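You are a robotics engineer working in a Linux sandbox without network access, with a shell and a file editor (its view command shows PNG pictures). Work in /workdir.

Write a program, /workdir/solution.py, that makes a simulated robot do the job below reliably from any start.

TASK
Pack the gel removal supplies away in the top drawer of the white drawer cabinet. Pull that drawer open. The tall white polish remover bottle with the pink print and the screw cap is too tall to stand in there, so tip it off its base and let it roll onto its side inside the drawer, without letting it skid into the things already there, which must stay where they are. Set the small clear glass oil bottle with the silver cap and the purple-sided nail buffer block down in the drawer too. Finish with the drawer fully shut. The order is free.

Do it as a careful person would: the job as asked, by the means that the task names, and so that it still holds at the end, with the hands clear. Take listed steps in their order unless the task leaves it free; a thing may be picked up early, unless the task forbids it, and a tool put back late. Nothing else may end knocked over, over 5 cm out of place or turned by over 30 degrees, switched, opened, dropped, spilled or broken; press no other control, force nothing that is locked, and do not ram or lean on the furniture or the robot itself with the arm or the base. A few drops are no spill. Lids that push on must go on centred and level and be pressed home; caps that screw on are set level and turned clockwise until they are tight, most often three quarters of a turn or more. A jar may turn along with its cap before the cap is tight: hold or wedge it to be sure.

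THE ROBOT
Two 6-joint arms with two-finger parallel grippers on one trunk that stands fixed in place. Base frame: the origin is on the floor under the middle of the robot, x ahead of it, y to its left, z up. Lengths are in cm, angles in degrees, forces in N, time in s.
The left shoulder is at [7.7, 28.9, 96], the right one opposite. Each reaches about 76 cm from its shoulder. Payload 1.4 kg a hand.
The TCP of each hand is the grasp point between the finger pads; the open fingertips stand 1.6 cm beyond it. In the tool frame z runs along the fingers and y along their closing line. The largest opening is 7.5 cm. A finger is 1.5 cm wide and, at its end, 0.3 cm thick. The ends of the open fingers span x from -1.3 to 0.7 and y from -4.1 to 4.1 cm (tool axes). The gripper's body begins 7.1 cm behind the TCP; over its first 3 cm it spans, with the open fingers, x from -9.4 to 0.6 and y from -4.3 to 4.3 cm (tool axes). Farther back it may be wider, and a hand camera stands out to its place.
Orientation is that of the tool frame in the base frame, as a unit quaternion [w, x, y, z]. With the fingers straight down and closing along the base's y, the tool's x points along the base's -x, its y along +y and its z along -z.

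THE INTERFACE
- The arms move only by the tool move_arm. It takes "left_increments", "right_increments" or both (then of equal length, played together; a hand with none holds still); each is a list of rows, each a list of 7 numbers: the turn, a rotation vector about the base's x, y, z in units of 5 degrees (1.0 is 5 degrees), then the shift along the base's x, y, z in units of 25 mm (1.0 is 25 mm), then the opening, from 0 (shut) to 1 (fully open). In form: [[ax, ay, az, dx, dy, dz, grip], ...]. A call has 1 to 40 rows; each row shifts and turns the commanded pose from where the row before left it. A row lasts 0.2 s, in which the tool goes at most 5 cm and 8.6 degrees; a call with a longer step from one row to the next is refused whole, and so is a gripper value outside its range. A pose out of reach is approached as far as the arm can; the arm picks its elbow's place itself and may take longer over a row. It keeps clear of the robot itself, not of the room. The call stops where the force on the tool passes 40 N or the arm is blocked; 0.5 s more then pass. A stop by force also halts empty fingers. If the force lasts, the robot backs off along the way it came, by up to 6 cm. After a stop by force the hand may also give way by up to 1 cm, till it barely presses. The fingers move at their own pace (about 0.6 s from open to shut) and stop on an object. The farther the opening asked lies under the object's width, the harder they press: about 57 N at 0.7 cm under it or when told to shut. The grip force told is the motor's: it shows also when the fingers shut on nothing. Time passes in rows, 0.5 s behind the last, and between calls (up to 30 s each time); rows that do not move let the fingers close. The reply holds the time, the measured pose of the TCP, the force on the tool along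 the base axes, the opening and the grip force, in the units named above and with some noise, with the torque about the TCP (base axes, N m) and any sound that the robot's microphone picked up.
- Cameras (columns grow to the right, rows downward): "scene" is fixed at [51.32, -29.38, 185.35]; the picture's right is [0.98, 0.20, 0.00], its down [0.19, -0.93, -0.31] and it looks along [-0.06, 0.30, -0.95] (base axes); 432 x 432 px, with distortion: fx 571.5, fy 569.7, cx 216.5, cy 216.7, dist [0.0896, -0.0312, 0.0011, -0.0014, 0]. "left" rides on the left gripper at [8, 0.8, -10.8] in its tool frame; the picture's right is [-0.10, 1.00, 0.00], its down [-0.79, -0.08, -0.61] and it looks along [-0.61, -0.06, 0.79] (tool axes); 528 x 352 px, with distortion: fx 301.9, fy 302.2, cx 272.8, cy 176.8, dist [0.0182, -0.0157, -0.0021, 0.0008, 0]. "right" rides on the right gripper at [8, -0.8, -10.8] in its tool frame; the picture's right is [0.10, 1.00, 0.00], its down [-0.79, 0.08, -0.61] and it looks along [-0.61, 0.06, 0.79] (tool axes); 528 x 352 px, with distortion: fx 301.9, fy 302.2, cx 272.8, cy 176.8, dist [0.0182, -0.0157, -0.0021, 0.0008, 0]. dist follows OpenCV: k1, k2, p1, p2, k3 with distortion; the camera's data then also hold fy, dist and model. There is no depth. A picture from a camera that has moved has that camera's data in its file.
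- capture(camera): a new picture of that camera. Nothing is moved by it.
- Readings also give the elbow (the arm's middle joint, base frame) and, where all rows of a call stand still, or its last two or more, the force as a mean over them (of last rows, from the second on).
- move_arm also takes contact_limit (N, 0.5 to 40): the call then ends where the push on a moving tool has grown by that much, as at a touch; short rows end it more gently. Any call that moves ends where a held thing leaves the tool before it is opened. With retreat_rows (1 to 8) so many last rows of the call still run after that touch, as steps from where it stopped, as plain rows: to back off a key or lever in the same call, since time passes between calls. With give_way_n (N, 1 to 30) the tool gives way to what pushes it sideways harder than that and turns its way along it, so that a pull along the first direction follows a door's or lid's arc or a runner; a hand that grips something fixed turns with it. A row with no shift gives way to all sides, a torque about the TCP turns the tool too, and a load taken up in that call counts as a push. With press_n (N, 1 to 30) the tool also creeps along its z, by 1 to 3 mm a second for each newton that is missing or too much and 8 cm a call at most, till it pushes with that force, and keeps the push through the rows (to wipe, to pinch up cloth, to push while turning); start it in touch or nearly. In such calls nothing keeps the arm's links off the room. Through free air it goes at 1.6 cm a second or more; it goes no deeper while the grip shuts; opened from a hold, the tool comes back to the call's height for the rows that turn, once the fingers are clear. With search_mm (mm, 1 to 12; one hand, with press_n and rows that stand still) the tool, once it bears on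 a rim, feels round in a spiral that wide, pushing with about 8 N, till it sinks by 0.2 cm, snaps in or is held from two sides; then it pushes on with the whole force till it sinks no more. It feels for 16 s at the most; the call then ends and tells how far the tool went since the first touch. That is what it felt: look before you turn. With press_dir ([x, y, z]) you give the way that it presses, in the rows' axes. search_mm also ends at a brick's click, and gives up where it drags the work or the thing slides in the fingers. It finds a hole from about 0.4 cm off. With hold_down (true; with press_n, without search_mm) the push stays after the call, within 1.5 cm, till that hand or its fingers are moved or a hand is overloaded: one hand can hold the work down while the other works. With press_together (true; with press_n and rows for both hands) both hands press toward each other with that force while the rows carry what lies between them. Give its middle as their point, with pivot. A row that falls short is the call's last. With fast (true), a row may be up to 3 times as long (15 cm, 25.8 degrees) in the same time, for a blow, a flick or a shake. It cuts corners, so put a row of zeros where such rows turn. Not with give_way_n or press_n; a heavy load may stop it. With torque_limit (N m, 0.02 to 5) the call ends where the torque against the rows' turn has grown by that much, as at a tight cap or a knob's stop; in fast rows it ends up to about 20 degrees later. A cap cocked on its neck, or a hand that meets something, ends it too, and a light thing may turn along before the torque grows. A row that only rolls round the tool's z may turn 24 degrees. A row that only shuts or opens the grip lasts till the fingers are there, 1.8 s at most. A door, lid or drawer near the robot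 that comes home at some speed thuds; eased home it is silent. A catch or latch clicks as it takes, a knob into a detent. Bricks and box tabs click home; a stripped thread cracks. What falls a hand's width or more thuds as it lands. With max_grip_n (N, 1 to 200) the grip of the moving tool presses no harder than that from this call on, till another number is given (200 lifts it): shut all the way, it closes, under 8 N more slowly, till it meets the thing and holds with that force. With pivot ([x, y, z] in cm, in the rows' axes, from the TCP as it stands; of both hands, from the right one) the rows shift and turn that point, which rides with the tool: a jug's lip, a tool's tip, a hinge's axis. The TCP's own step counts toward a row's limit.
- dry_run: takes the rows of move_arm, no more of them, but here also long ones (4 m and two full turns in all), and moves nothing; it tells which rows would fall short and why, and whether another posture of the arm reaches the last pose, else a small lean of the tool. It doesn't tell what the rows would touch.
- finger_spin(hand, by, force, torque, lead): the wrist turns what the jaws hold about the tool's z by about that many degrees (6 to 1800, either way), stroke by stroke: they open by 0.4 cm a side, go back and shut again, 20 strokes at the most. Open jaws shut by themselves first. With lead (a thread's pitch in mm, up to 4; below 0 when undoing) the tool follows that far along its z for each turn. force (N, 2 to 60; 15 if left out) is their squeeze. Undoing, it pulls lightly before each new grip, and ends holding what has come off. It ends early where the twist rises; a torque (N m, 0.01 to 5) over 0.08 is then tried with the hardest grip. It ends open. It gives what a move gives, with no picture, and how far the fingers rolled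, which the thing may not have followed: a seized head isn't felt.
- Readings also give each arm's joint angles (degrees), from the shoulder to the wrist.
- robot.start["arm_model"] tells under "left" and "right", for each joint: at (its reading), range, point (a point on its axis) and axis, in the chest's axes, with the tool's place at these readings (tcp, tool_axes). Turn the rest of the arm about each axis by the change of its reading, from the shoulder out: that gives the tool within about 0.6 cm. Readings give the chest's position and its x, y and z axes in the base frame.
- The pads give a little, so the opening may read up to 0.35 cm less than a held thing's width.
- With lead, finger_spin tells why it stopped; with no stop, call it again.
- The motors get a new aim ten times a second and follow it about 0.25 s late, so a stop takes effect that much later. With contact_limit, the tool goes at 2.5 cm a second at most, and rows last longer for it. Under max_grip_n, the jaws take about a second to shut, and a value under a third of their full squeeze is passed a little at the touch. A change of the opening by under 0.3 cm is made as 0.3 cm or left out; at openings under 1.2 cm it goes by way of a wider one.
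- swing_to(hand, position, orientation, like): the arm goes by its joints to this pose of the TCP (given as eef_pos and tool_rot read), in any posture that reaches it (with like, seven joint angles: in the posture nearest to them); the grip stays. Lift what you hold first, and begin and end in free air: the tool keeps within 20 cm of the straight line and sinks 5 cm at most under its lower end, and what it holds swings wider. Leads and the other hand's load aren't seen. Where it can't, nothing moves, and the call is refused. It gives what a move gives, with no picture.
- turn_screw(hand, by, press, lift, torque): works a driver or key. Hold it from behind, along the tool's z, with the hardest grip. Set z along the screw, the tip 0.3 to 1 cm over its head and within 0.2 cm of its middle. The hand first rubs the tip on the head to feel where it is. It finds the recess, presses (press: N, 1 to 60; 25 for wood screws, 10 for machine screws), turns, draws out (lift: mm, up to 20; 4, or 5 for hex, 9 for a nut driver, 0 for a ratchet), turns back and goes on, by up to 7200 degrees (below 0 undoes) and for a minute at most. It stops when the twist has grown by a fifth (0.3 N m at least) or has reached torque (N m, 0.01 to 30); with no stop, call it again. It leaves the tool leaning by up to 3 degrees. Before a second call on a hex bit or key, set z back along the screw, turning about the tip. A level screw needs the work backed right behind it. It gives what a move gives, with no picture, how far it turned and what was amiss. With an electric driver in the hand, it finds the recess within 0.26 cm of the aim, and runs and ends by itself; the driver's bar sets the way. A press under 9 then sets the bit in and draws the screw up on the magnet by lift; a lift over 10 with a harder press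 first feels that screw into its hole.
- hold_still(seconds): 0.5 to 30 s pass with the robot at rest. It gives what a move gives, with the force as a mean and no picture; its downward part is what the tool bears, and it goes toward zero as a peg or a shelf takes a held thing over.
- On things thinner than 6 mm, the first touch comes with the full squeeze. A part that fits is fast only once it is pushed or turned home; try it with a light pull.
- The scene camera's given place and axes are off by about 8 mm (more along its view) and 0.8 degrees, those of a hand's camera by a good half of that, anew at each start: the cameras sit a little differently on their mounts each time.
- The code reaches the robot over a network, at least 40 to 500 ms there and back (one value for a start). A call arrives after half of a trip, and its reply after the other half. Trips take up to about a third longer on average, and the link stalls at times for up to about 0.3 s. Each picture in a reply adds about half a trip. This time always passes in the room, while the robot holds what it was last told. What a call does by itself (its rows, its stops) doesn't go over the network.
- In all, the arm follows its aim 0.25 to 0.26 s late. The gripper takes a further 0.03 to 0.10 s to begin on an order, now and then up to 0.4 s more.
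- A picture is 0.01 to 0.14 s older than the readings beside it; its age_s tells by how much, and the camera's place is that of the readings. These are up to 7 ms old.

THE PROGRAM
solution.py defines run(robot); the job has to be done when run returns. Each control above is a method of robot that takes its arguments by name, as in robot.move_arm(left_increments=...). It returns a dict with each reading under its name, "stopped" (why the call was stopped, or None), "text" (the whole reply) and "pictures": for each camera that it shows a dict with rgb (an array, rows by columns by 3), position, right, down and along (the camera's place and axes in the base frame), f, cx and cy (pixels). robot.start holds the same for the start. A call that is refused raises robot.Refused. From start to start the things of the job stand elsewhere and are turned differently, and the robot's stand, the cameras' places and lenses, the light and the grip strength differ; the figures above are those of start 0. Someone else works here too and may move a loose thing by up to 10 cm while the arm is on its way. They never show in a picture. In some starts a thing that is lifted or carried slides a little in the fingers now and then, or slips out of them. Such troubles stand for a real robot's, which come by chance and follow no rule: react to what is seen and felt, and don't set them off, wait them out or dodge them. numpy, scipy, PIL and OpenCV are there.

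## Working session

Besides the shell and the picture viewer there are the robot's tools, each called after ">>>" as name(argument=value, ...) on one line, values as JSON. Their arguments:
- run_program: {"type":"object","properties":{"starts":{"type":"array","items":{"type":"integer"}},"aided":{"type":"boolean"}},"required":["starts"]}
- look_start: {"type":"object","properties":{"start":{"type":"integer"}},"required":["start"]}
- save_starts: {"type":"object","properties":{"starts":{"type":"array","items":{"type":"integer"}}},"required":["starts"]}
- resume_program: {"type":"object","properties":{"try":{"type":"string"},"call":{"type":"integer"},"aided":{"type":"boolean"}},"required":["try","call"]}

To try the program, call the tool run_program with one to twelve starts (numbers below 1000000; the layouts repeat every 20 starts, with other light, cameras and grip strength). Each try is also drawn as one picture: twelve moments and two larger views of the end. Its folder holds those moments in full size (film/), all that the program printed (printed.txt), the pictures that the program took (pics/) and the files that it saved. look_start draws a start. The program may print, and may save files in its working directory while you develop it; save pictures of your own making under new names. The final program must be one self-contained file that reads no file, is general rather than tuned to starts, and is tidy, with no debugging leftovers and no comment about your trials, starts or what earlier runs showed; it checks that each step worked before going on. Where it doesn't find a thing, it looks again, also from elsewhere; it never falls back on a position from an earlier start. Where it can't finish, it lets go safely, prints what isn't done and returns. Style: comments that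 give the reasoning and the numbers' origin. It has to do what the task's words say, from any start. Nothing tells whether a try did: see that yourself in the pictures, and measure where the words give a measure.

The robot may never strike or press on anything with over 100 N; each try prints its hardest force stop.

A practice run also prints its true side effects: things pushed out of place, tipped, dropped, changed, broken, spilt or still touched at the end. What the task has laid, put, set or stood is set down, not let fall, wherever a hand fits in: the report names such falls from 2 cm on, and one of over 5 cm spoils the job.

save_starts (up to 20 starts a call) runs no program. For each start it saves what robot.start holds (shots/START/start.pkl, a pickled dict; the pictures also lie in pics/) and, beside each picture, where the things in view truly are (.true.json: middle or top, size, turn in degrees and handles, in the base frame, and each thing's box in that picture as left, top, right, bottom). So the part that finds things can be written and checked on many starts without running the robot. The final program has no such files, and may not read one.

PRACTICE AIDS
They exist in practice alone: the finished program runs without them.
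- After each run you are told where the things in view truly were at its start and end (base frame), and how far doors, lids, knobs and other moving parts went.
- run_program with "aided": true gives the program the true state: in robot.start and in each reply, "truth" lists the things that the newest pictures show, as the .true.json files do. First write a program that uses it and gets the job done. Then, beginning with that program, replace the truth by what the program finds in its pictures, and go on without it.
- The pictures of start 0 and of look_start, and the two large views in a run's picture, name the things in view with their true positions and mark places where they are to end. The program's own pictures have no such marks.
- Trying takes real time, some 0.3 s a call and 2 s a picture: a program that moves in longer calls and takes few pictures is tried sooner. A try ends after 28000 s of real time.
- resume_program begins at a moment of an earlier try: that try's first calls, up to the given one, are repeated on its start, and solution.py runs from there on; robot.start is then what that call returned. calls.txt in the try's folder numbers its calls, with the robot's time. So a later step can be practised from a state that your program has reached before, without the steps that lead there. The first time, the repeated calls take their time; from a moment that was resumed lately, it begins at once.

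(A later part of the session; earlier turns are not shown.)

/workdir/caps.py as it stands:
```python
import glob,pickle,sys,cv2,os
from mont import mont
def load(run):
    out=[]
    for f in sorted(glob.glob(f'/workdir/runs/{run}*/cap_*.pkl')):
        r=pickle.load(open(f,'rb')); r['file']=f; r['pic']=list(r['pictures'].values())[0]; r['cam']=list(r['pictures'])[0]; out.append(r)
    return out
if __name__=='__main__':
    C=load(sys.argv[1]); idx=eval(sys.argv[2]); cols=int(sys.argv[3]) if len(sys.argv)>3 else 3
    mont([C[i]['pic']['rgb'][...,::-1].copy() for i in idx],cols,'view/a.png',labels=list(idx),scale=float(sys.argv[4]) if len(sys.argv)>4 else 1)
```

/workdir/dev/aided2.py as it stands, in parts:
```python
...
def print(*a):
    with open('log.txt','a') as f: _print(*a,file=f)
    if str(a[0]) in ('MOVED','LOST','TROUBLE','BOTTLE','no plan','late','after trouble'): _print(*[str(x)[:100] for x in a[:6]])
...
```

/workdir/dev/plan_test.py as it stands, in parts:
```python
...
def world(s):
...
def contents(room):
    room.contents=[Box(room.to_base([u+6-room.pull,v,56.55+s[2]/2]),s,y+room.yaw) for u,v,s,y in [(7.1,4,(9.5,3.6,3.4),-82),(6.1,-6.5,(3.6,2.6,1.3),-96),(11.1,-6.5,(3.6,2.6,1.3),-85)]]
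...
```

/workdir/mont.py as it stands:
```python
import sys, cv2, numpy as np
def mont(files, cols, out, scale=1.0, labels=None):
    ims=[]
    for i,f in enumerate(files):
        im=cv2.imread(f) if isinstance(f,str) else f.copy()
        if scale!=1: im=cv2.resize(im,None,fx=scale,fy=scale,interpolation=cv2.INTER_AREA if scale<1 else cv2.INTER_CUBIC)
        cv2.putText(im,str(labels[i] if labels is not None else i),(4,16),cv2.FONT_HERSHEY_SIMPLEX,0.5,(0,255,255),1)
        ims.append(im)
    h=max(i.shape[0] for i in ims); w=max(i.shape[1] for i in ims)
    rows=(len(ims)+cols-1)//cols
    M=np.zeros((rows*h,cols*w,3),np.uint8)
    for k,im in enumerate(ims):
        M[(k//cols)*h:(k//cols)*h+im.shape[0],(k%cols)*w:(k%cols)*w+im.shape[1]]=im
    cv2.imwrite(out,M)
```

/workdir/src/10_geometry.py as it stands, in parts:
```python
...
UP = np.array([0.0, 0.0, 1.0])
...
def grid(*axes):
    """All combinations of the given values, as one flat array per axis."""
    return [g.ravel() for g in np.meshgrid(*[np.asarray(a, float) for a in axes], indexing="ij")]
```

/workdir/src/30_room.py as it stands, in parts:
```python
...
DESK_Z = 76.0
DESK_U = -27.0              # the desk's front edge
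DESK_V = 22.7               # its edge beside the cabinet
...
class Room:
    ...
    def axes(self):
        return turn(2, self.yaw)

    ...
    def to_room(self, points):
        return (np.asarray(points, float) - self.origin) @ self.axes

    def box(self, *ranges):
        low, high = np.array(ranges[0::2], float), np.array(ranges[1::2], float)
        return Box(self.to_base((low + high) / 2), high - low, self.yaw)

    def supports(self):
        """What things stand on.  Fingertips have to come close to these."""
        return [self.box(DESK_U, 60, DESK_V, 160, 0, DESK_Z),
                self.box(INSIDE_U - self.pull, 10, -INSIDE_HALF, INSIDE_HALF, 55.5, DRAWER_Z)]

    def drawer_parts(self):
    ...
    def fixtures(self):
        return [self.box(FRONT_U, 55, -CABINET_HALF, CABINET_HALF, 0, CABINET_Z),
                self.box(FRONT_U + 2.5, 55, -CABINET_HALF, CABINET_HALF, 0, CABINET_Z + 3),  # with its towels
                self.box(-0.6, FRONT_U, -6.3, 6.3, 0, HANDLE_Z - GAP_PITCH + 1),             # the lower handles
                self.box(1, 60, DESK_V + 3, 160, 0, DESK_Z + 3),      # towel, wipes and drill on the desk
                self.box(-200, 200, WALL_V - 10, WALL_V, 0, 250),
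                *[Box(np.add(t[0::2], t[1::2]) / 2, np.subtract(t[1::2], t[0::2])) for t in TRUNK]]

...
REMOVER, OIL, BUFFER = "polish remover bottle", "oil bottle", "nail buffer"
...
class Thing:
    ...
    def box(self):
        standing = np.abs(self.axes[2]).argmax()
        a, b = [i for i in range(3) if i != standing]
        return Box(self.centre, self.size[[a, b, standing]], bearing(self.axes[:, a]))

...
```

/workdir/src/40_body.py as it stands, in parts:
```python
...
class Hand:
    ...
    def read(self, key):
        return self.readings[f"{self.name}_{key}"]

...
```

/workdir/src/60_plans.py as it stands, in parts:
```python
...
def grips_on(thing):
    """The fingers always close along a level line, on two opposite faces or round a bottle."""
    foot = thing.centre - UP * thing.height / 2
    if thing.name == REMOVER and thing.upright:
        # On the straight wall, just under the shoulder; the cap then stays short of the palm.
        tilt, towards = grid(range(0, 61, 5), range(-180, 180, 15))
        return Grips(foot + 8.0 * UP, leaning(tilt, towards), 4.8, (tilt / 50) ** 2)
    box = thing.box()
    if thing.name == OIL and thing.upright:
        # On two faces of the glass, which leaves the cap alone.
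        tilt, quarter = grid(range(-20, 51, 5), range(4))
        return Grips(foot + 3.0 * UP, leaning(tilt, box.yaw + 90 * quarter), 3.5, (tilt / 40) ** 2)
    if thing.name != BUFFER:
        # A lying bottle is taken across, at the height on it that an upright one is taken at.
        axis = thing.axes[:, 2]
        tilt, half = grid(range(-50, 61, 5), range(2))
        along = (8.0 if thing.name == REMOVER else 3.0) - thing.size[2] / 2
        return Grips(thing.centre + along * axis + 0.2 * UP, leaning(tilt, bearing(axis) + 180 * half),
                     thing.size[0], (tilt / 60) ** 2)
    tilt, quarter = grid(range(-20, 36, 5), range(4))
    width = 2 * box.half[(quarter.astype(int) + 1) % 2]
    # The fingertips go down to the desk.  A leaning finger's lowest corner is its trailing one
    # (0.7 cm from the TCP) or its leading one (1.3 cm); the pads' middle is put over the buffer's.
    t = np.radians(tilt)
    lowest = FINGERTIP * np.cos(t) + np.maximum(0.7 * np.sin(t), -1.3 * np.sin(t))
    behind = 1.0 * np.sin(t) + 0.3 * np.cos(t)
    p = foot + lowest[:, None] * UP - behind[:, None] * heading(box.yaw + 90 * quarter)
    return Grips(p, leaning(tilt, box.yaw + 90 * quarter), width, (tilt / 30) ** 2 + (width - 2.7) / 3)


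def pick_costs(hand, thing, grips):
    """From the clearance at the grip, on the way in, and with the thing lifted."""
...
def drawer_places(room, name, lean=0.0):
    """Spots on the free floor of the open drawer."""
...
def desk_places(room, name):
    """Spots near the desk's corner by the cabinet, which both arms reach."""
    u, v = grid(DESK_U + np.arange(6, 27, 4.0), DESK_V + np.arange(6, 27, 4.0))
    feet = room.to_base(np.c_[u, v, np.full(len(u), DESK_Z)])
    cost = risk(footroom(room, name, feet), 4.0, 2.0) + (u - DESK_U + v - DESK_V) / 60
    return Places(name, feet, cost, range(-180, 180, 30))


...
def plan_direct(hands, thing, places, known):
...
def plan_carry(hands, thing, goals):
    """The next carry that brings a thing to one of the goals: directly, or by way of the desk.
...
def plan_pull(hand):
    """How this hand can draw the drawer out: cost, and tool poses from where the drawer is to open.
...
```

>>> run_program(starts=[4,5,6,7,8,9,10,11], aided=true)

```text
start 4: the program ran to its end; ended at 294 s after 125 calls; force stops 0; side effects: none; picture: runs/017_start4/film.png
truly, at the start (base frame, cm): top drawer middle [83.5, -13.0, 58.9], slid to 0.0 (shut 0.0, open 41.5); polish remover bottle middle [56.2, 29.3, 82.6], turned -92.0 degrees; cuticle oil bottle middle [48.0, 32.2, 78.6], turned -90.0 degrees; nail buffer middle [39.7, 21.6, 76.6], turned -158.0 degrees; oil brush cap middle [48.0, 32.2, 80.2], turned -90.0 degrees; lid middle [56.2, 29.3, 88.7], turned -92.0 degrees
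truly, at the end (base frame, cm): top drawer middle [83.5, -13.0, 58.9], slid to -0.0 (shut 0.0, open 41.5); polish remover bottle middle [96.5, -9.5, 58.9], turned 97.0 degrees; cuticle oil bottle middle [84.5, -5.9, 59.1], turned -43.0 degrees; nail buffer middle [90.2, -19.0, 57.2], turned -91.0 degrees; lint-free wipe middle [68.5, 39.8, 76.1], its own corners [[64.7, 42.4, 76.1], [66.2, 36.5, 76.1], [72.2, 37.1, 76.1], [70.8, 43.0, 76.1]], 100% lying open; lint-free wipe middle [66.9, 31.1, 76.1], its own corners [[64.3, 34.9, 76.1], [63.6, 28.9, 76.2], [69.5, 27.4, 76.1], [70.1, 33.4, 76.2]], 100% lying open
truly, parts that move: top drawer slides from 0 (shut) to 415 (open) mm: 0 at the start, 0 to 363.1 on the way, -0 at the end; second drawer slides from 0 (shut) to 415 (open) mm: 0 at the start, 0 to 0 on the way, 0 at the end; third drawer slides from 0 (shut) to 415 (open) mm: 0 at the start, 0 to 0 on the way, 0 at the end; fourth drawer slides from 0 (shut) to 415 (open) mm: 0 at the start, 0 to 0 on the way, 0 at the end; sanding bit turns from 0 (shut) to 360 (open) degrees: 0 at the start, 0 to 0 on the way, 0 at the end
BOTTLE [-13.1   7.2  63.3] -> [-5.   3.6 58.9] axis [0.99 0.13 0.  ]

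start 5: the program ran to its end; ended at 349 s after 144 calls; force stops 0; side effects: none; picture: runs/017_start5/film.png
truly, at the start (base frame, cm): top drawer middle [83.5, -8.0, 58.9], slid to 0.0 (shut 0.0, open 41.5); polish remover bottle middle [46.4, 21.1, 82.6], turned -38.0 degrees; cuticle oil bottle middle [54.3, 33.0, 78.6], turned -90.0 degrees; nail buffer middle [46.5, 31.5, 76.6], turned -93.0 degrees; lid middle [46.4, 21.1, 88.7], turned -38.0 degrees; oil brush cap middle [54.3, 33.0, 80.2], turned -90.0 degrees
truly, at the end (base frame, cm): top drawer middle [83.5, -8.0, 58.9], slid to 0.0 (shut 0.0, open 41.5); cuticle oil bottle middle [100.3, -15.9, 59.1], turned -14.0 degrees; lint-free wipe middle [66.9, 36.1, 76.1], its own corners [[64.3, 39.9, 76.1], [63.6, 33.9, 76.2], [69.5, 32.4, 76.1], [70.1, 38.4, 76.2]], 100% lying open; lint-free wipe middle [68.5, 44.8, 76.1], its own corners [[64.7, 47.4, 76.1], [66.2, 41.5, 76.1], [72.2, 42.1, 76.1], [70.8, 48.0, 76.1]], 100% lying open
truly, parts that move: top drawer slides from 0 (shut) to 415 (open) mm: 0 at the start, 0 to 370.9 on the way, 0 at the end; second drawer slides from 0 (shut) to 415 (open) mm: 0 at the start, 0 to 0 on the way, 0 at the end; third drawer slides from 0 (shut) to 415 (open) mm: 0 at the start, 0 to 0 on the way, 0 at the end; fourth drawer slides from 0 (shut) to 415 (open) mm: 0 at the start, 0 to 0 on the way, 0 at the end; sanding bit turns from 0 (shut) to 360 (open) degrees: 0 at the start, 0 to 0 on the way, 0 at the end
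BOTTLE [-14.9   8.2  63.3] -> [-7.6  3.4 58.9] axis [ 0.98 -0.2   0.  ]

start 6: the program ran to its end; ended at 359 s after 164 calls; force stops 0; side effects: none; picture: runs/017_start6/film.png
truly, at the start (base frame, cm): top drawer middle [83.5, -13.0, 58.9], slid to 0.0 (shut 0.0, open 41.5); polish remover bottle middle [56.2, 15.3, 82.6], turned -146.0 degrees; cuticle oil bottle middle [48.0, 24.3, 78.6], turned -90.0 degrees; nail buffer middle [46.6, 18.9, 76.6], turned -95.0 degrees; oil brush cap middle [48.0, 24.3, 80.2], turned -90.0 degrees; lid middle [56.2, 15.3, 88.7], turned -146.0 degrees
truly, at the end (base frame, cm): top drawer middle [83.5, -13.0, 58.9], slid to 0.01 (shut 0.0, open 41.5); polish remover bottle middle [95.6, -4.3, 58.9], turned -91.0 degrees; cuticle oil bottle middle [97.7, -18.9, 59.1], turned -179.0 degrees; nail buffer middle [89.6, -14.2, 57.2], turned -150.0 degrees; lint-free wipe middle [68.5, 39.8, 76.1], its own corners [[64.7, 42.4, 76.1], [66.2, 36.5, 76.1], [72.2, 37.1, 76.1], [70.8, 43.0, 76.1]], 100% lying open; lint-free wipe middle [66.9, 31.1, 76.1], its own corners [[64.3, 34.9, 76.1], [63.6, 28.9, 76.2], [69.5, 27.4, 76.1], [70.1, 33.4, 76.2]], 100% lying open
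truly, parts that move: top drawer slides from 0 (shut) to 415 (open) mm: 0 at the start, 0 to 362.9 on the way, 0.1 at the end; second drawer slides from 0 (shut) to 415 (open) mm: 0 at the start, 0 to 0 on the way, 0 at the end; third drawer slides from 0 (shut) to 415 (open) mm: 0 at the start, 0 to 0 on the way, 0 at the end; fourth drawer slides from 0 (shut) to 415 (open) mm: 0 at the start, 0 to 0 on the way, 0 at the end; sanding bit turns from 0 (shut) to 360 (open) degrees: 0 at the start, 0 to 0 on the way, 0 at the end
BOTTLE [-13.6   7.6  63.3] -> [-6.1  8.7 58.9] axis [ 1.   -0.02  0.  ]
MOVED nail buffer [8.6 0.8 0. ] -6.0
late

start 7: the program ran to its end; ended at 233 s after 107 calls; force stops 0; side effects: none; picture: runs/017_start7/film.png
truly, at the start (base frame, cm): top drawer middle [83.5, -8.0, 58.9], slid to 0.0 (shut 0.0, open 41.5); polish remover bottle middle [54.1, 24.6, 82.6], turned 136.0 degrees; cuticle oil bottle middle [55.3, 33.0, 78.6], turned -90.0 degrees; nail buffer middle [41.9, 32.8, 76.6], turned 45.0 degrees; lid middle [54.1, 24.6, 88.7], turned 136.0 degrees; oil brush cap middle [55.3, 33.0, 80.2], turned -90.0 degrees; lint-free wipe middle [66.9, 36.1, 76.1], its own corners [[64.3, 39.9, 76.1], [63.6, 33.9, 76.2], [69.5, 32.4, 76.1], [70.1, 38.4, 76.2]], 100% lying open; desk towel middle [69.9, 24.1, 76.3], its own corners [[64.6, 29.6, 76.1], [64.4, 29.1, 76.3], [64.6, 29.0, 76.5], [65.0, 29.4, 76.6]], 28% lying open
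truly, at the end (base frame, cm): top drawer middle [83.5, -8.0, 58.9], slid to 0.01 (shut 0.0, open 41.5); polish remover bottle middle [97.9, 3.5, 58.9], turned 92.0 degrees; cuticle oil bottle middle [85.1, 2.0, 59.1], turned -162.0 degrees; nail buffer middle [88.2, -5.8, 57.2], turned -27.0 degrees; lint-free wipe middle [66.9, 36.1, 76.1], its own corners [[64.3, 39.9, 76.1], [63.6, 33.9, 76.2], [69.5, 32.4, 76.1], [70.1, 38.4, 76.2]], 100% lying open; lint-free wipe middle [68.5, 44.8, 76.1], its own corners [[64.7, 47.4, 76.1], [66.2, 41.5, 76.1], [72.2, 42.1, 76.1], [70.8, 48.0, 76.1]], 100% lying open; desk towel middle [69.9, 24.1, 76.3], its own corners [[64.6, 29.6, 76.1], [64.4, 29.1, 76.3], [64.6, 29.0, 76.5], [65.0, 29.4, 76.6]], 28% lying open
truly, parts that move: top drawer slides from 0 (shut) to 415 (open) mm: 0 at the start, 0 to 358.2 on the way, 0.1 at the end; second drawer slides from 0 (shut) to 415 (open) mm: 0 at the start, 0 to 0 on the way, 0 at the end; third drawer slides from 0 (shut) to 415 (open) mm: 0 at the start, 0 to 0 on the way, 0 at the end; fourth drawer slides from 0 (shut) to 415 (open) mm: 0 at the start, 0 to 0 on the way, 0 at the end; sanding bit turns from 0 (shut) to 360 (open) degrees: 0 at the start, 0 to 0 on the way, 0 at the end
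BOTTLE [-12.3   8.2  63.3] -> [-3.5 11.5 58.9] axis [-1.   -0.03  0.  ]
MOVED nail buffer [ 2.1 -8.6  0. ] 10.0
late

start 8: the program ran to its end; ended at 280 s after 130 calls; force stops 0; side effects: none; picture: runs/017_start8/film.png
truly, at the start (base frame, cm): top drawer middle [83.5, -13.0, 58.9], slid to 0.0 (shut 0.0, open 41.5); polish remover bottle middle [54.1, 17.7, 82.6], turned 171.0 degrees; cuticle oil bottle middle [48.0, 33.4, 78.6], turned -90.0 degrees; nail buffer middle [39.9, 32.6, 76.6], turned 151.0 degrees; lid middle [54.1, 17.7, 88.7], turned 171.0 degrees; oil brush cap middle [48.0, 33.4, 80.2], turned -90.0 degrees
truly, at the end (base frame, cm): top drawer middle [83.5, -13.0, 58.9], slid to 0.0 (shut 0.0, open 41.5); polish remover bottle middle [95.5, -8.8, 58.9], turned -87.0 degrees; cuticle oil bottle middle [85.2, -4.2, 59.1], turned -59.0 degrees; nail buffer middle [92.2, -18.4, 57.2], turned -179.0 degrees; lint-free wipe middle [68.5, 39.8, 76.1], its own corners [[64.7, 42.4, 76.1], [66.2, 36.5, 76.1], [72.2, 37.1, 76.1], [70.8, 43.0, 76.1]], 100% lying open; lint-free wipe middle [66.9, 31.1, 76.1], its own corners [[64.3, 34.9, 76.1], [63.6, 28.9, 76.2], [69.5, 27.4, 76.1], [70.1, 33.4, 76.2]], 100% lying open
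truly, parts that move: top drawer slides from 0 (shut) to 415 (open) mm: 0 at the start, 0 to 352.4 on the way, 0 at the end; second drawer slides from 0 (shut) to 415 (open) mm: 0 at the start, 0 to 0 on the way, 0 at the end; third drawer slides from 0 (shut) to 415 (open) mm: 0 at the start, 0 to 0 on the way, 0 at the end; sanding bit turns from 0 (shut) to 360 (open) degrees: 0 at the start, 0 to 0 on the way, 0 at the end; fourth drawer slides from 0 (shut) to 415 (open) mm: 0 at the start, 0 to 0 on the way, 0 at the end
BOTTLE [-12.4   7.3  63.3] -> [-4.8  4.2 58.9] axis [1.   0.05 0.  ]
MOVED nail buffer [ 3.  -6.3  0. ] -6.0
late

start 9: the program ran to its end; ended at 261 s after 120 calls; force stops 0; side effects: none; picture: runs/017_start9/film.png
truly, at the start (base frame, cm): top drawer middle [83.5, -8.0, 58.9], slid to 0.0 (shut 0.0, open 41.5); polish remover bottle middle [38.9, 45.2, 82.6], turned -96.0 degrees; cuticle oil bottle middle [48.0, 47.5, 78.6], turned -90.0 degrees; nail buffer middle [44.0, 29.0, 76.6], turned 145.0 degrees; lid middle [38.9, 45.2, 88.7], turned -96.0 degrees; oil brush cap middle [48.0, 47.5, 80.2], turned -90.0 degrees; lint-free wipe middle [66.9, 36.1, 76.1], its own corners [[64.3, 39.9, 76.1], [63.6, 33.9, 76.2], [69.5, 32.4, 76.1], [70.1, 38.4, 76.2]], 100% lying open; desk towel middle [69.9, 24.1, 76.3], its own corners [[64.6, 29.6, 76.1], [64.4, 29.1, 76.3], [64.6, 29.0, 76.5], [65.0, 29.4, 76.6]], 28% lying open
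truly, at the end (base frame, cm): top drawer middle [83.5, -8.0, 58.9], slid to 0.0 (shut 0.0, open 41.5); polish remover bottle middle [96.3, -0.1, 58.9], turned -95.0 degrees; cuticle oil bottle middle [93.7, -12.1, 59.1], turned 179.0 degrees; nail buffer middle [86.7, -6.8, 57.2], turned 149.0 degrees; lint-free wipe middle [66.9, 36.1, 76.1], its own corners [[64.3, 39.9, 76.1], [63.6, 33.9, 76.2], [69.5, 32.4, 76.1], [70.1, 38.4, 76.2]], 100% lying open; lint-free wipe middle [68.5, 44.8, 76.1], its own corners [[64.7, 47.4, 76.1], [66.2, 41.5, 76.1], [72.2, 42.1, 76.1], [70.8, 48.0, 76.1]], 100% lying open
truly, parts that move: top drawer slides from 0 (shut) to 415 (open) mm: 0 at the start, 0 to 354.4 on the way, 0 at the end; second drawer slides from 0 (shut) to 415 (open) mm: 0 at the start, 0 to 0 on the way, 0 at the end; third drawer slides from 0 (shut) to 415 (open) mm: 0 at the start, 0 to 0 on the way, 0 at the end; sanding bit turns from 0 (shut) to 360 (open) degrees: 0 at the start, 0 to 0 on the way, 0 at the end; fourth drawer slides from 0 (shut) to 415 (open) mm: 0 at the start, 0 to 0 on the way, 0 at the end
BOTTLE [-12.3   7.1  63.3] -> [-4.5  7.9 58.9] axis [ 1.   -0.08  0.  ]

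start 10: the program crashed; ended at 121 s after 63 calls; force stops 0; side effects: none; picture: runs/017_start10/film.png
truly, at the start (base frame, cm): top drawer middle [83.5, -18.0, 58.9], slid to 0.0 (shut 0.0, open 41.5); polish remover bottle middle [47.0, 9.9, 82.6], turned -20.0 degrees; cuticle oil bottle middle [48.0, 36.0, 78.6], turned -90.0 degrees; nail buffer middle [42.3, 18.7, 76.6], turned -162.0 degrees; lid middle [47.0, 9.9, 88.7], turned -20.0 degrees; oil brush cap middle [48.0, 36.0, 80.2], turned -90.0 degrees
truly, at the end (base frame, cm): top drawer middle [47.5, -18.0, 58.9], slid to 35.94 (shut 0.0, open 41.5); polish remover bottle middle [59.4, -9.4, 58.9], turned -94.0 degrees; top drawer inside top [56.2, -18.0, 56.6], turned -90.0 degrees; cuticle oil bottle middle [48.0, 36.0, 78.6], turned -90.0 degrees; nail buffer middle [42.4, 18.3, 76.6], turned -164.0 degrees; oil brush cap middle [48.0, 36.0, 80.2], turned -90.0 degrees; lint-free wipe middle [66.9, 26.1, 76.1], its own corners [[64.2, 29.9, 76.1], [63.6, 23.9, 76.2], [69.5, 22.4, 76.1], [70.1, 28.4, 76.2]], 100% lying open; desk towel middle [69.9, 14.1, 76.3], its own corners [[64.6, 19.6, 76.1], [64.4, 19.1, 76.3], [64.6, 19.0, 76.5], [65.0, 19.4, 76.6]], 28% lying open; lint-free wipe middle [68.5, 34.8, 76.1], its own corners [[64.7, 37.4, 76.1], [66.2, 31.5, 76.1], [72.2, 32.1, 76.1], [70.8, 38.0, 76.1]], 100% lying open; sanding bit middle [76.3, 22.5, 77.6], turned to 0.0 degrees (shut 0.0, open 360.0); nail brush middle [41.2, -14.0, 58.2], turned -82.0 degrees; swatch stick middle [70.5, 50.3, 76.5], turned 86.0 degrees; handpiece rest middle [84.0, 22.5, 76.9], turned -90.0 degrees; nail drill handpiece middle [83.9, 22.5, 77.6], turned -90.0 degrees
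truly, parts that move: top drawer slides from 0 (shut) to 415 (open) mm: 0 at the start, 0 to 359.4 on the way, 359.4 at the end; second drawer slides from 0 (shut) to 415 (open) mm: 0 at the start, 0 to 0 on the way, 0 at the end; third drawer slides from 0 (shut) to 415 (open) mm: 0 at the start, 0 to 0 on the way, 0 at the end; fourth drawer slides from 0 (shut) to 415 (open) mm: 0 at the start, 0 to 0 on the way, 0 at the end; sanding bit turns from 0 (shut) to 360 (open) degrees: 0 at the start, 0 to 0 on the way, 0 at the end
BOTTLE [-12.6   6.9  63.3] -> [-4.6  8.6 58.9] axis [ 1.   -0.07  0.  ]
TROUBLE the right arm was stopped: stopped in row 6 (right hand): the held thing left the tool; the commande right_elbow: [20.31, -7.4, 105.09]
right joints allow a turn about the tool's z of: [80.0, -20.0]
ch
Traceback (most recent call last):
  File "solution.py", line 1003, in carry
    if s.pick(c,th):
       ~~~~~~^^^^^^
  File "solution.py", line 976, in pick
    h.move(p+5*UP,speed=6); s.log(h,'lifted',p+5*UP); r=s.snap(h.name,'held_'+thing.name[:3]); s.cmp(h,r)
    ~~~~~~^^^^^^^^^^^^^^^^
  File "solution.py", line 567, in move
    if self.glide(p, R, speed) < within:
       ~~~~~~~~~~^^^^^^^^^^^^^
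  File "solution.py", line 556, in glide
    raise Trouble(f"the {self.name} arm was stopped: {stopped}")
<run_path>.Trouble: the right arm was stopped: stopped in row 6 (right hand): the held thing left the tool; the commanded pose is now the measured one

During handling of the above exception, another exception occurred:

Traceback (most recent call last):
  File "solution.py", line 1041, in run
    j.carry(BUFFER); j.carry(OIL)
    ~~~~~~~^^^^^^^^
  File "solution.py", line 1009, in carry
    h.load=None; s.room.things[name]=th; h.opening=FULL_GAP; h.move(h.pose()[0]+8*UP); s.update(h.name,'lost'); h.park(); s.update(tag='lost')
                                                             ~~~~~~^^^^^^^^^^^^^^^^^^
  File "solution.py", line 567, in move
    if self.glide(p, R, speed) < within:
       ~~~~~~~~~~^^^^^^^^^^^^^
  File "solution.py", line 556, in glide
    raise Trouble(f"the {self.name} arm was stopped: {stopped}")
<run_path>.Trouble: the right arm was stopped: out of reach

start 11: the program ran to its end; ended at 336 s after 158 calls; force stops 0; side effects: none; picture: runs/017_start11/film.png
truly, at the start (base frame, cm): top drawer middle [88.5, -28.0, 58.9], slid to 0.0 (shut 0.0, open 41.5); polish remover bottle middle [56.7, 19.3, 82.6], turned -99.0 degrees; cuticle oil bottle middle [53.0, 31.3, 78.6], turned -90.0 degrees; nail buffer middle [45.0, 17.7, 76.6], turned 174.0 degrees; lid middle [56.7, 19.3, 88.7], turned -99.0 degrees; oil brush cap middle [53.0, 31.3, 80.2], turned -90.0 degrees
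truly, at the end (base frame, cm): top drawer middle [88.5, -28.0, 58.9], slid to 0.0 (shut 0.0, open 41.5); polish remover bottle middle [100.5, -23.4, 58.9], turned -92.0 degrees; cuticle oil bottle middle [103.3, -34.0, 59.1], turned 180.0 degrees; nail buffer middle [95.0, -32.9, 57.2], turned -76.0 degrees
truly, parts that move: top drawer slides from 0 (shut) to 415 (open) mm: 0 at the start, 0 to 370.4 on the way, 0 at the end; sanding bit turns from 0 (shut) to 360 (open) degrees: 0 at the start, 0 to 0 on the way, 0 at the end; second drawer slides from 0 (shut) to 415 (open) mm: 0 at the start, 0 to 0 on the way, 0 at the end; third drawer slides from 0 (shut) to 415 (open) mm: 0 at the start, 0 to 0 on the way, 0 at the end; fourth drawer slides from 0 (shut) to 415 (open) mm: 0 at the start, 0 to 0 on the way, 0 at the end
BOTTLE [-14.3   7.3  63.3] -> [-6.8  4.6 58.9] axis [ 1.   -0.05  0.  ]
```

```bash
cd /workdir; tail -12 runs/017_start10/log.txt | cut -c1-260; for s in 4 5 6 7 8 9 11; do grep -h contents runs/017_start$s/log.txt | cut -c1-330; done; grep -h "pressed\|pushed" runs/017_start*/log.txt | cut -c1-170
```

```text
tip right [ 0.57  0.   -0.82]
98.1 right tipped at [-8.53  7.02 69.19] err [0.07 0.12 0.29] slack [0.17 0.11 0.15] F [-4.4, -0.3, 2.6] gap 1.85 0.0 ['heard: thud']
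view right lying 3.0
BOTTLE [-12.6   6.9  63.3] -> [-4.6  8.6 58.9] axis [ 1.   -0.07  0.  ]
112.5 right at desk at [-22.86  36.67  78.42] err [-0.38  0.22  0.71] slack [ 0.05  0.06 -0.23] F [-4.3, -4.4, 4.1] gap 6.28 0.1 
114.1 right at at [-22.81  36.87  78.57] err [-0.33  0.42  0.86] slack [ 0.05  0.06 -0.23] F [2.0, 3.6, -0.1] gap 6.29 0.0 
117.7 right grip at [-22.73  36.91  78.95] err [-0.25  0.46  1.24] slack [ 0.05  0.06 -0.23] F [2.2, 3.0, 0.8] gap 2.25 6.5 
TROUBLE the right arm was stopped: stopped in row 6 (right hand): the held thing left the tool; the commanded pose is now the measured one right_elbow: [20.31, -7.4, 105.09]
right joints allow a turn about the tool's z of: [80.0, -20.0]
chest position: [-0.0, 0.01, 96.0]
chest axes: [[1.0, 0.0, 0.0], [0.0, 1.0, 0.0], [0.0, 0.0, 1.0]]
stopped in row 6 (right hand): the held thing left the tool; the commanded pose is now the measured one
pull 36.31 contents [('nail brush', array([13.11,  4.  , 58.2 ]), [9.5, 3.6, 3.4], -82.0), ('nail buffer', array([12.11, -6.5 , 57.2 ]), [3.6, 2.6, 1.3], -96.0), ('nail buffer', array([17.11, -6.5 , 57.2 ]), [3.6, 2.6, 1.3], -85.0)]
pull 37.09 contents [('nail brush', array([13.09,  4.  , 58.2 ]), [9.5, 3.6, 3.4], -82.0), ('nail buffer', array([12.09, -6.5 , 57.2 ]), [3.6, 2.6, 1.3], -96.0), ('nail buffer', array([17.09, -6.5 , 57.2 ]), [3.6, 2.6, 1.3], -85.0)]
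pull 36.29 contents [('nail brush', array([13.09,  4.  , 58.2 ]), [9.5, 3.6, 3.4], -82.0), ('nail buffer', array([12.09, -6.5 , 57.2 ]), [3.6, 2.6, 1.3], -96.0), ('nail buffer', array([17.09, -6.5 , 57.2 ]), [3.6, 2.6, 1.3], -85.0)]
pull 35.82 contents [('nail brush', array([13.12,  4.  , 58.2 ]), [9.5, 3.6, 3.4], -82.0), ('nail buffer', array([12.12, -6.5 , 57.2 ]), [3.6, 2.6, 1.3], -96.0), ('nail buffer', array([17.12, -6.5 , 57.2 ]), [3.6, 2.6, 1.3], -85.0)]
pull 35.24 contents [('nail brush', array([13.14,  4.  , 58.2 ]), [9.5, 3.6, 3.4], -82.0), ('nail buffer', array([12.14, -6.5 , 57.2 ]), [3.6, 2.6, 1.3], -96.0), ('nail buffer', array([17.14, -6.5 , 57.2 ]), [3.6, 2.6, 1.3], -85.0)]
pull 35.44 contents [('nail brush', array([13.14,  4.  , 58.2 ]), [9.5, 3.6, 3.4], -82.0), ('nail buffer', array([17.14, -6.5 , 57.2 ]), [3.6, 2.6, 1.3], -85.0), ('nail buffer', array([12.14, -6.5 , 57.2 ]), [3.6, 2.6, 1.3], -96.0)]
pull 37.04 contents [('nail brush', array([13.14,  4.  , 58.2 ]), [9.5, 3.6, 3.4], -82.0), ('nail buffer', array([12.14, -6.5 , 57.2 ]), [3.6, 2.6, 1.3], -96.0), ('nail buffer', array([17.14, -6.5 , 57.2 ]), [3.6, 2.6, 1.3], -85.0)]
321.4 right pushed at [ 1.79 -0.48 63.88] err [-0.78 -0.18 -0.85] slack [-0.16 -0.12  0.03] F [-9.7, -0.4, 7.4] gap 0.0 0.0 
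323.6 right pressed at [ 3.   -0.29 64.26] err [ 0.43  0.01 -0.47] slack [-0.16 -0.12  0.03] F [-13.0, 2.1, 10.1] gap 0.0 0.0 
324.9 right pressed at [ 2.97 -0.28 63.86] err [ 0.4   0.02 -0.87] slack [-0.16 -0.12  0.03] F [-10.9, 2.3, 10.1] gap 0.0 0.1 ['right hand out of reach, approached as far
279.6 right pushed at [ 1.2  -5.7  63.59] err [-1.57  0.   -1.34] slack [-0.19 -0.11 -0.09] F [-8.6, -1.0, 4.1] gap 0.0 0.1 
282.4 right pressed at [ 3.12 -5.58 64.3 ] err [ 0.35  0.12 -0.63] slack [-0.19 -0.11 -0.09] F [-14.1, -3.3, 8.0] gap 0.0 0.0 ['heard: click']
330.8 right pushed at [ 2.27 -0.59 64.5 ] err [-0.14 -0.29  0.  ] slack [-0.12 -0.02  0.05] F [-3.4, 0.4, 3.2] gap 0.0 0.0 
333.3 right pressed at [ 2.4   0.01 63.71] err [-0.01  0.31 -0.79] slack [-0.12 -0.02  0.05] F [-19.3, -3.9, 11.1] gap 0.0 0.0 
334.8 right pressed at [ 2.37  0.45 63.28] err [-0.04  0.75 -1.22] slack [-0.12 -0.02  0.05] F [-12.8, 4.8, 7.7] gap 0.0 0.0 ['right hand out of reach, approached as far 
347.9 right pushed at [ 2.46 -0.64 64.75] err [-0.11 -0.34  0.02] slack [ 0.03 -0.15 -0.02] F [-8.5, -4.1, 4.9] gap 0.0 12.5 ['heard: click']
223.2 right pushed at [ 2.09  0.47 64.18] err [-0.39  0.21 -0.43] slack [-0.05  0.07 -0.01] F [-4.9, -1.3, 2.7] gap 0.0 0.0 ['heard: click']
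267.6 right pushed at [ 0.75  0.17 63.44] err [-1.91 -0.09 -1.39] slack [ 0.02 -0.1   0.06] F [-10.7, -2.2, 4.0] gap 0.0 40.5 
270.2 right pressed at [ 3.18  0.43 64.49] err [ 0.52  0.17 -0.34] slack [ 0.02 -0.1   0.06] F [-6.9, -0.8, 3.8] gap 0.0 40.0 ['heard: click']
248.5 right pushed at [ 1.15  0.49 63.4 ] err [-1.33  0.23 -1.21] slack [-0.09  0.09  0.03] F [-12.6, -3.3, 5.4] gap 0.0 42.9 
250.9 right pressed at [ 3.25  0.72 64.25] err [ 0.77  0.46 -0.36] slack [-0.09  0.09  0.03] F [-12.1, -2.5, 5.2] gap 0.0 43.3 ['heard: click']
```

```bash
cd /workdir && python3 -c "
from caps import load
C=load('017_start10')
print([(i,c['tag']) for i,c in enumerate(C)][-5:])
import numpy as np
for c in C[-3:]: print(c['right_eef_pos'],c['right_tool_rot'],c['right_joint angles'],[ (t['centre'],t['yaw'],t['tilt']) for t in c['truth'] if t['name']=='nail buffer'])
"; python3 caps.py 017_start10 '[-3,-2,-1]' 3 1
```

```text
[(15, 'pretip'), (16, 'lying'), (17, 'pre_nai'), (18, 'pre2_nai'), (19, 'trouble')]
[36.47, 16.8, 85.12] [0.294, -0.149, 0.943, 0.044] [61.1, 53.6, 0.0, 58.7, 41.2, 113.0, 37.6] [([42.3, 18.7, 76.6], -162.0, 0)]
[39.35, 17.76, 81.14] [0.3, -0.149, 0.941, 0.05] [58.9, 61.7, 0.0, 53.0, 37.0, 112.1, 35.3] [([42.3, 18.7, 76.6], -162.0, 0)]
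[41.57, 18.92, 82.94] [0.302, -0.143, 0.941, 0.051] [57.6, 69.7, 0.0, 33.2, 48.0, 111.8, 34.6] [([42.4, 18.3, 76.6], -164.0, 0)]
```

View /workdir/view/a.png

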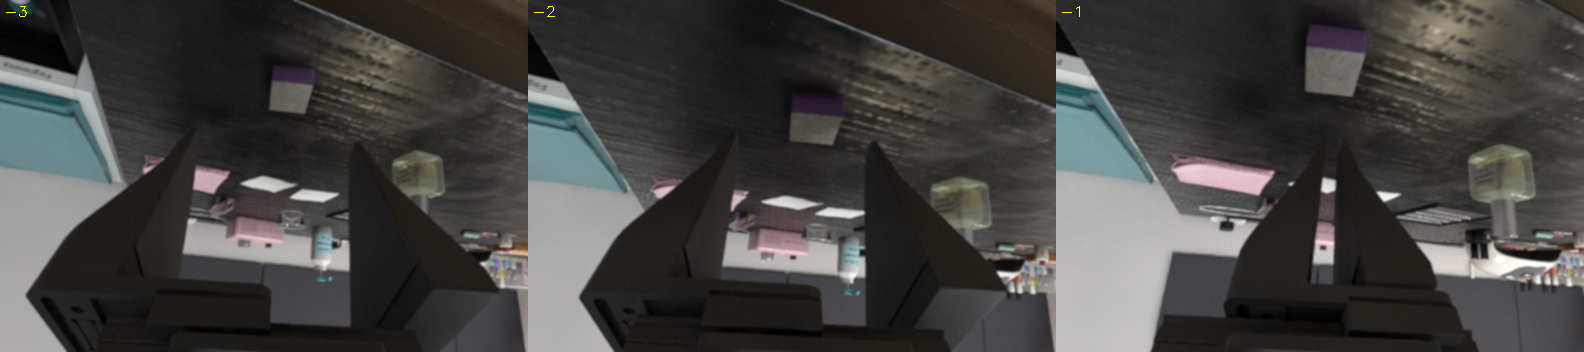

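```bash
cd /workdir && cat dev/plan_test.py dev/data.py; python3 - <<'EOF'
import json,glob
for s in (15,35,55):
  for f in sorted(glob.glob(f'shots/{s}/pics/*scene*.true.json')):
    T=json.load(open(f)); T=T if isinstance(T,list) else T.get('things',T)
    for t in T:
        if s==15 or 'remover' in t['name']: print(s,{k:v for k,v in t.items() if k not in('box','own_corners')})
EOF
python3 - <<'EOF'
import sys; sys.path.insert(0,'/workdir')
import cv2,glob
from mont import mont
fs=[sorted(glob.glob(f'/workdir/shots/{s}/pics/*scene.png'))[0] for s in (15,35,55)]
mont(fs,3,'/workdir/view/a.png',scale=1.3)
EOF
```

```text
import sys,time,glob; sys.path[:0]=['dev','.']
exec(''.join(open(f).read() for f in sorted(glob.glob('src/[1-6]*.py'))))
from data import start
np.set_printoptions(precision=1,suppress=True,linewidth=200)
class Fake: pass
def setq(h,q):
    p,R,_=h.arm.forward(q); x,y,z,w=Rotation.from_matrix(R).as_quat(); h.readings[h.name+'_eef_pos']=p; h.readings[h.name+'_tool_rot']=[w,x,y,z]
def world(s):
    d,T,o,Rr=start(s); r=Fake(); r.start=d; rd=dict(d)
    room=Room(o,bearing(Rr[:,0])); H={n:Hand(r,n,rd) for n in HANDS}
    for n,m in (HANDS,HANDS[::-1]): H[n].other=H[m]; H[n].room=room; setq(H[n],PARK[n])
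    for n,k in [(REMOVER,'polish remover bottle'),(OIL,'cuticle oil bottle'),(BUFFER,'nail buffer')]:
        t=T[k]
        if t['tilt']>45: room.things[n]=Thing(n,t['centre'],turn(2,t['yaw']+90)@turn(1,90))
        else: room.things[n]=Thing(n,[*t['centre'][:2],76+SIZE[n][2]/2],turn(2,t['yaw']))
    return room,H
def contents(room):
    room.contents=[Box(room.to_base([u+6-room.pull,v,56.55+s[2]/2]),s,y+room.yaw) for u,v,s,y in [(7.1,4,(9.5,3.6,3.4),-82),(6.1,-6.5,(3.6,2.6,1.3),-96),(11.1,-6.5,(3.6,2.6,1.3),-85)]]
tl=lambda R:round(float(np.degrees(np.arccos(-R[2,2]))))
if __name__=='__main__':
  for s in map(int,sys.argv[1:]):
    room,H=world(s); t0=time.time(); hs=list(H.values())
    pl={n:plan_pull(H[n]) for n in HANDS}; n=min(pl,key=lambda n:pl[n][0]); m,p,R=pl[n]
    room.pull=-room.to_room(p[-1])[0]-.7; contents(room)
    print('==',s,'pull',n,round(m,1),round(room.pull,1),'push',min(plan_push(h)[0] for h in hs).round(1))
    for name in (REMOVER,BUFFER,OIL):
        print('   ',name[:6],end=' ')
        for leg in range(3):
            th=room.things[name]; G=drawer_places(room,name); c=plan_carry(hs,th,G)
            if c.hand is None: print('NO PLAN',end=''); break
            p,R,cost=put_poses(c.hand,c.places,*in_tool(th,c.p,c.R),c.width); i=cost.argmin()
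            th=room.things[name]=c.places.thing(i)
            print(f'| {c.hand.name} {c.cost:.1f} tilt {tl(c.R)}/{tl(R[i])} ->',room.to_room(th.centre)[:2],end=' ')
            if c.places is G: break
        print()
        if name==REMOVER and c.hand: room.things[name]=Thing(name,th.centre+room.axes@[8.3,0,-4.4],room.axes@turn(1,90))
    print('    t',round(time.time()-t0,1))
import json,pickle,numpy as np
def start(s):
    d=pickle.load(open(f'/workdir/shots/{s}/start.pkl','rb'))
    T={}
    for c in ['scene','left','right']:
        for t in json.load(open(f'/workdir/shots/{s}/pics/000_{c}.true.json'))['things']:
            T.setdefault(t['name'],t)
    H=np.array(T['top drawer']['handles'][0]); u=-np.array(T['top drawer']['axis']); u/=np.linalg.norm(u)
    Rr=np.c_[u,[-u[1],u[0],0],[0,0,1]]; o=np.array([H[0],H[1],0])
    return d,T,o,Rr
15 {'name': 'top drawer', 'centre': [68.2, 42.8, 58.9], 'handles': [[54.4, 29.0, 60.7]], 'moves': 'slides', 'axis': [-0.71, -0.71, 0.0], 'now': 0.0, 'shut_open': [0.0, 41.5]}
15 {'name': 'polish remover bottle', 'centre': [37.5, 64.0, 78.4], 'size': [4.8, 4.8, 13.3], 'yaw': -92.0, 'tilt': 90, 'foot_top_z': [75.6, 81.1]}
15 {'name': 'cuticle oil bottle', 'centre': [4.1, 56.7, 78.6], 'size': [3.5, 3.5, 5.2], 'yaw': -45.0, 'tilt': 0, 'foot_top_z': [76.0, 81.2]}
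15 {'name': 'nail buffer', 'centre': [11.7, 53.1, 76.6], 'size': [3.6, 2.7, 1.3], 'yaw': 94.0, 'tilt': 0, 'foot_top_z': [76.0, 77.3]}
15 {'name': 'desk towel', 'centre': [36.3, 55.5, 76.3], 'corners': [[37.2, 63.2, 76.1], [28.6, 56.3, 76.1], [35.7, 47.9, 76.1], [44.1, 54.8, 76.3]], 'top_z': 77.9, 'lies_open': 0.27}
15 {'name': 'lint-free wipe', 'centre': [25.3, 62.2, 76.1], 'corners': [[26.0, 66.1, 76.2], [20.8, 63.0, 76.1], [24.5, 58.3, 76.2], [29.7, 61.4, 76.1]], 'top_z': 76.2, 'lies_open': 1.0}
15 {'name': 'lid', 'centre': [43.6, 63.8, 78.4], 'size': [2.8, 2.8, 1.8], 'yaw': -92.0, 'tilt': 90, 'foot_top_z': [76.8, 79.9]}
15 {'name': 'oil brush cap', 'centre': [4.1, 56.7, 80.2], 'size': [1.7, 1.7, 6.0], 'yaw': -45.0, 'tilt': 0, 'foot_top_z': [77.2, 83.2]}
15 {'name': 'lint-free wipe', 'centre': [20.3, 69.5, 76.1], 'corners': [[24.8, 70.2, 76.1], [19.6, 73.4, 76.1], [15.8, 68.7, 76.1], [20.9, 65.5, 76.1]], 'top_z': 76.1, 'lies_open': 1.0}
15 {'name': 'handpiece rest', 'centre': [39.9, 71.9, 76.9], 'size': [3.6, 8.0, 1.9], 'yaw': -49.0, 'tilt': 0, 'foot_top_z': [76.0, 77.9]}
15 {'name': 'nail drill handpiece', 'centre': [39.8, 71.9, 77.6], 'size': [1.9, 1.9, 11.8], 'yaw': -51.0, 'tilt': 90, 'foot_top_z': [76.6, 78.5]}
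35 {'name': 'polish remover bottle', 'centre': [37.5, 64.0, 78.4], 'size': [4.8, 4.8, 13.3], 'yaw': -92.0, 'tilt': 90, 'foot_top_z': [75.6, 81.1]}
55 {'name': 'polish remover bottle', 'centre': [37.6, 64.0, 78.4], 'size': [4.8, 4.8, 13.3], 'yaw': -92.0, 'tilt': 90, 'foot_top_z': [75.6, 81.1]}
```

View /workdir/view/a.png

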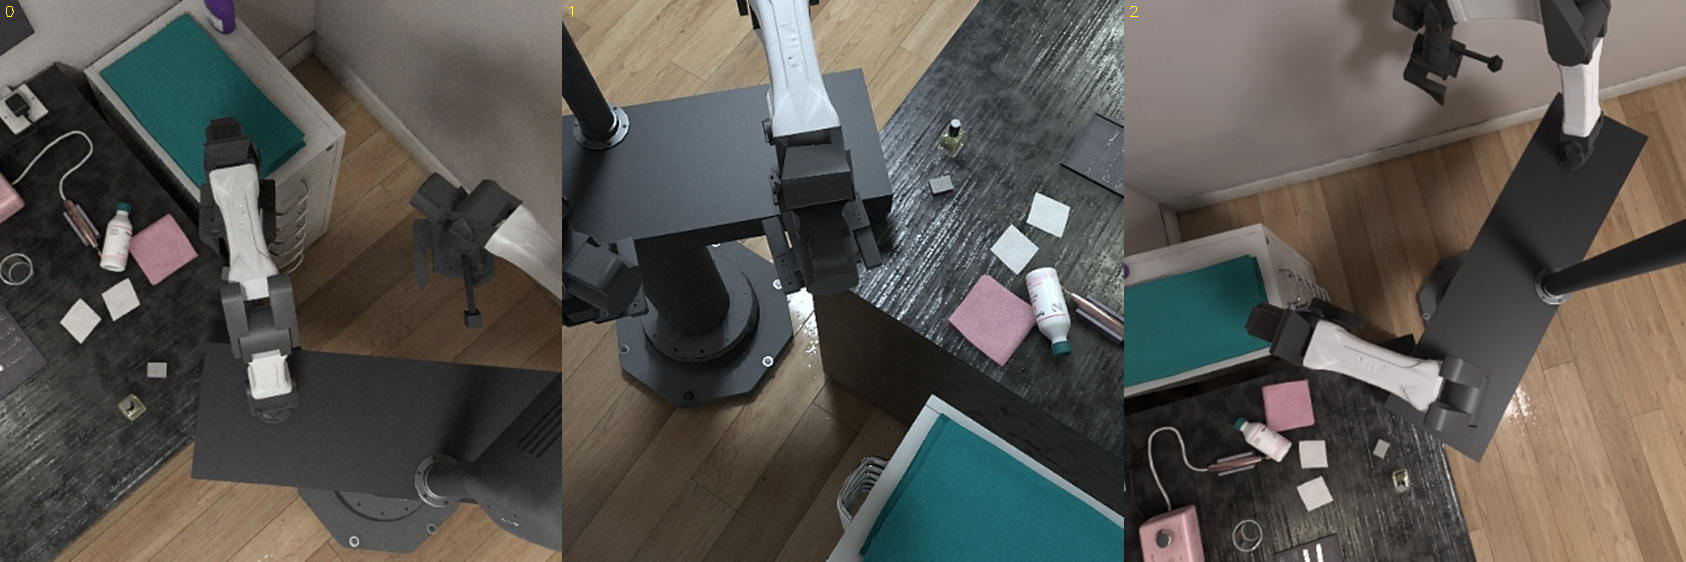

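```bash
cd /workdir && python3 - <<'EOF'
s=open('src/30_room.py').read()
s=s.replace('''        return [self.box(DESK_U, 60, DESK_V, 160, 0, DESK_Z),
''','''        return [self.box(DESK_U, 60, DESK_V, 160, 0, DESK_Z),
                self.box(1, 60, DESK_V + 3, 160, 0, DESK_Z + 2.5),      # towel, wipes and drill lie back there
''')
s=s.replace('''                self.box(1, 60, DESK_V + 3, 160, 0, DESK_Z + 3),      # towel, wipes and drill on the desk
''','')
open('src/30_room.py','w').write(s)
s=open('src/60_plans.py').read()
s=s.replace("u, v = grid(DESK_U + np.arange(6, 27, 4.0), DESK_V + np.arange(6, 27, 4.0))","u, v = grid(DESK_U + np.arange(6, 23, 4.0), DESK_V + np.arange(6, 35, 4.0))")
s=s.replace("along * axis + 0.2 * UP","along * axis + 0.5 * UP")
open('src/60_plans.py','w').write(s)
EOF
cat > dev/p15.py <<'EOF'
from plan_test import *
room,H=world(15); hs=list(H.values()); L=H['left']
m,p,R=plan_pull(L); room.pull=-room.to_room(p[-1])[0]; contents(room); print(m,room.pull)
th=room.things[REMOVER]; print(th.axes[:,2])
g=grips_on(th); c=pick_costs(L,th,g)
for i in np.flatnonzero(np.isfinite(c)): print(g.R[i][:,2],round(c[i],1))
for lean in (0,30,40,50,60):
    G=drawer_places(room,REMOVER,lean); c=plan_direct(hs,th,G,{}); print(lean,len(G.cost),c.cost,c.hand and c.R[:,2])
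c=plan_direct(hs,th,desk_places(room,REMOVER),{}); print('desk',c.cost)
c=plan_carry(hs,th,drawer_places(room,REMOVER)); print(c.cost)
EOF
python3 dev/p15.py
```

```text
0.4677923297477515 37.0
[ 1. -0.  0.]
[ 0. -0. -1.] 2.4
[ 0.1 -0.  -1. ] 1.5
[ 0.2 -0.  -1. ] 1.6
[ 0.3 -0.  -1. ] 1.6
[ 0.3 -0.  -0.9] 1.7
[ 0.4 -0.  -0.9] 1.7
[ 0.5 -0.  -0.9] 1.8
[ 0.6 -0.  -0.8] 1.8
[ 0.6 -0.  -0.8] 2.1
[ 0.7 -0.  -0.7] 4.1
0 1416 inf None
30 1416 2.931389282252617 [ 0.1 -0.  -1. ]
40 1416 2.13654893212845 [ 0.1 -0.  -1. ]
50 1416 1.769636346961909 [ 0.1 -0.  -1. ]
60 1416 1.769636346961909 [ 0.1 -0.  -1. ]
desk inf
inf
```

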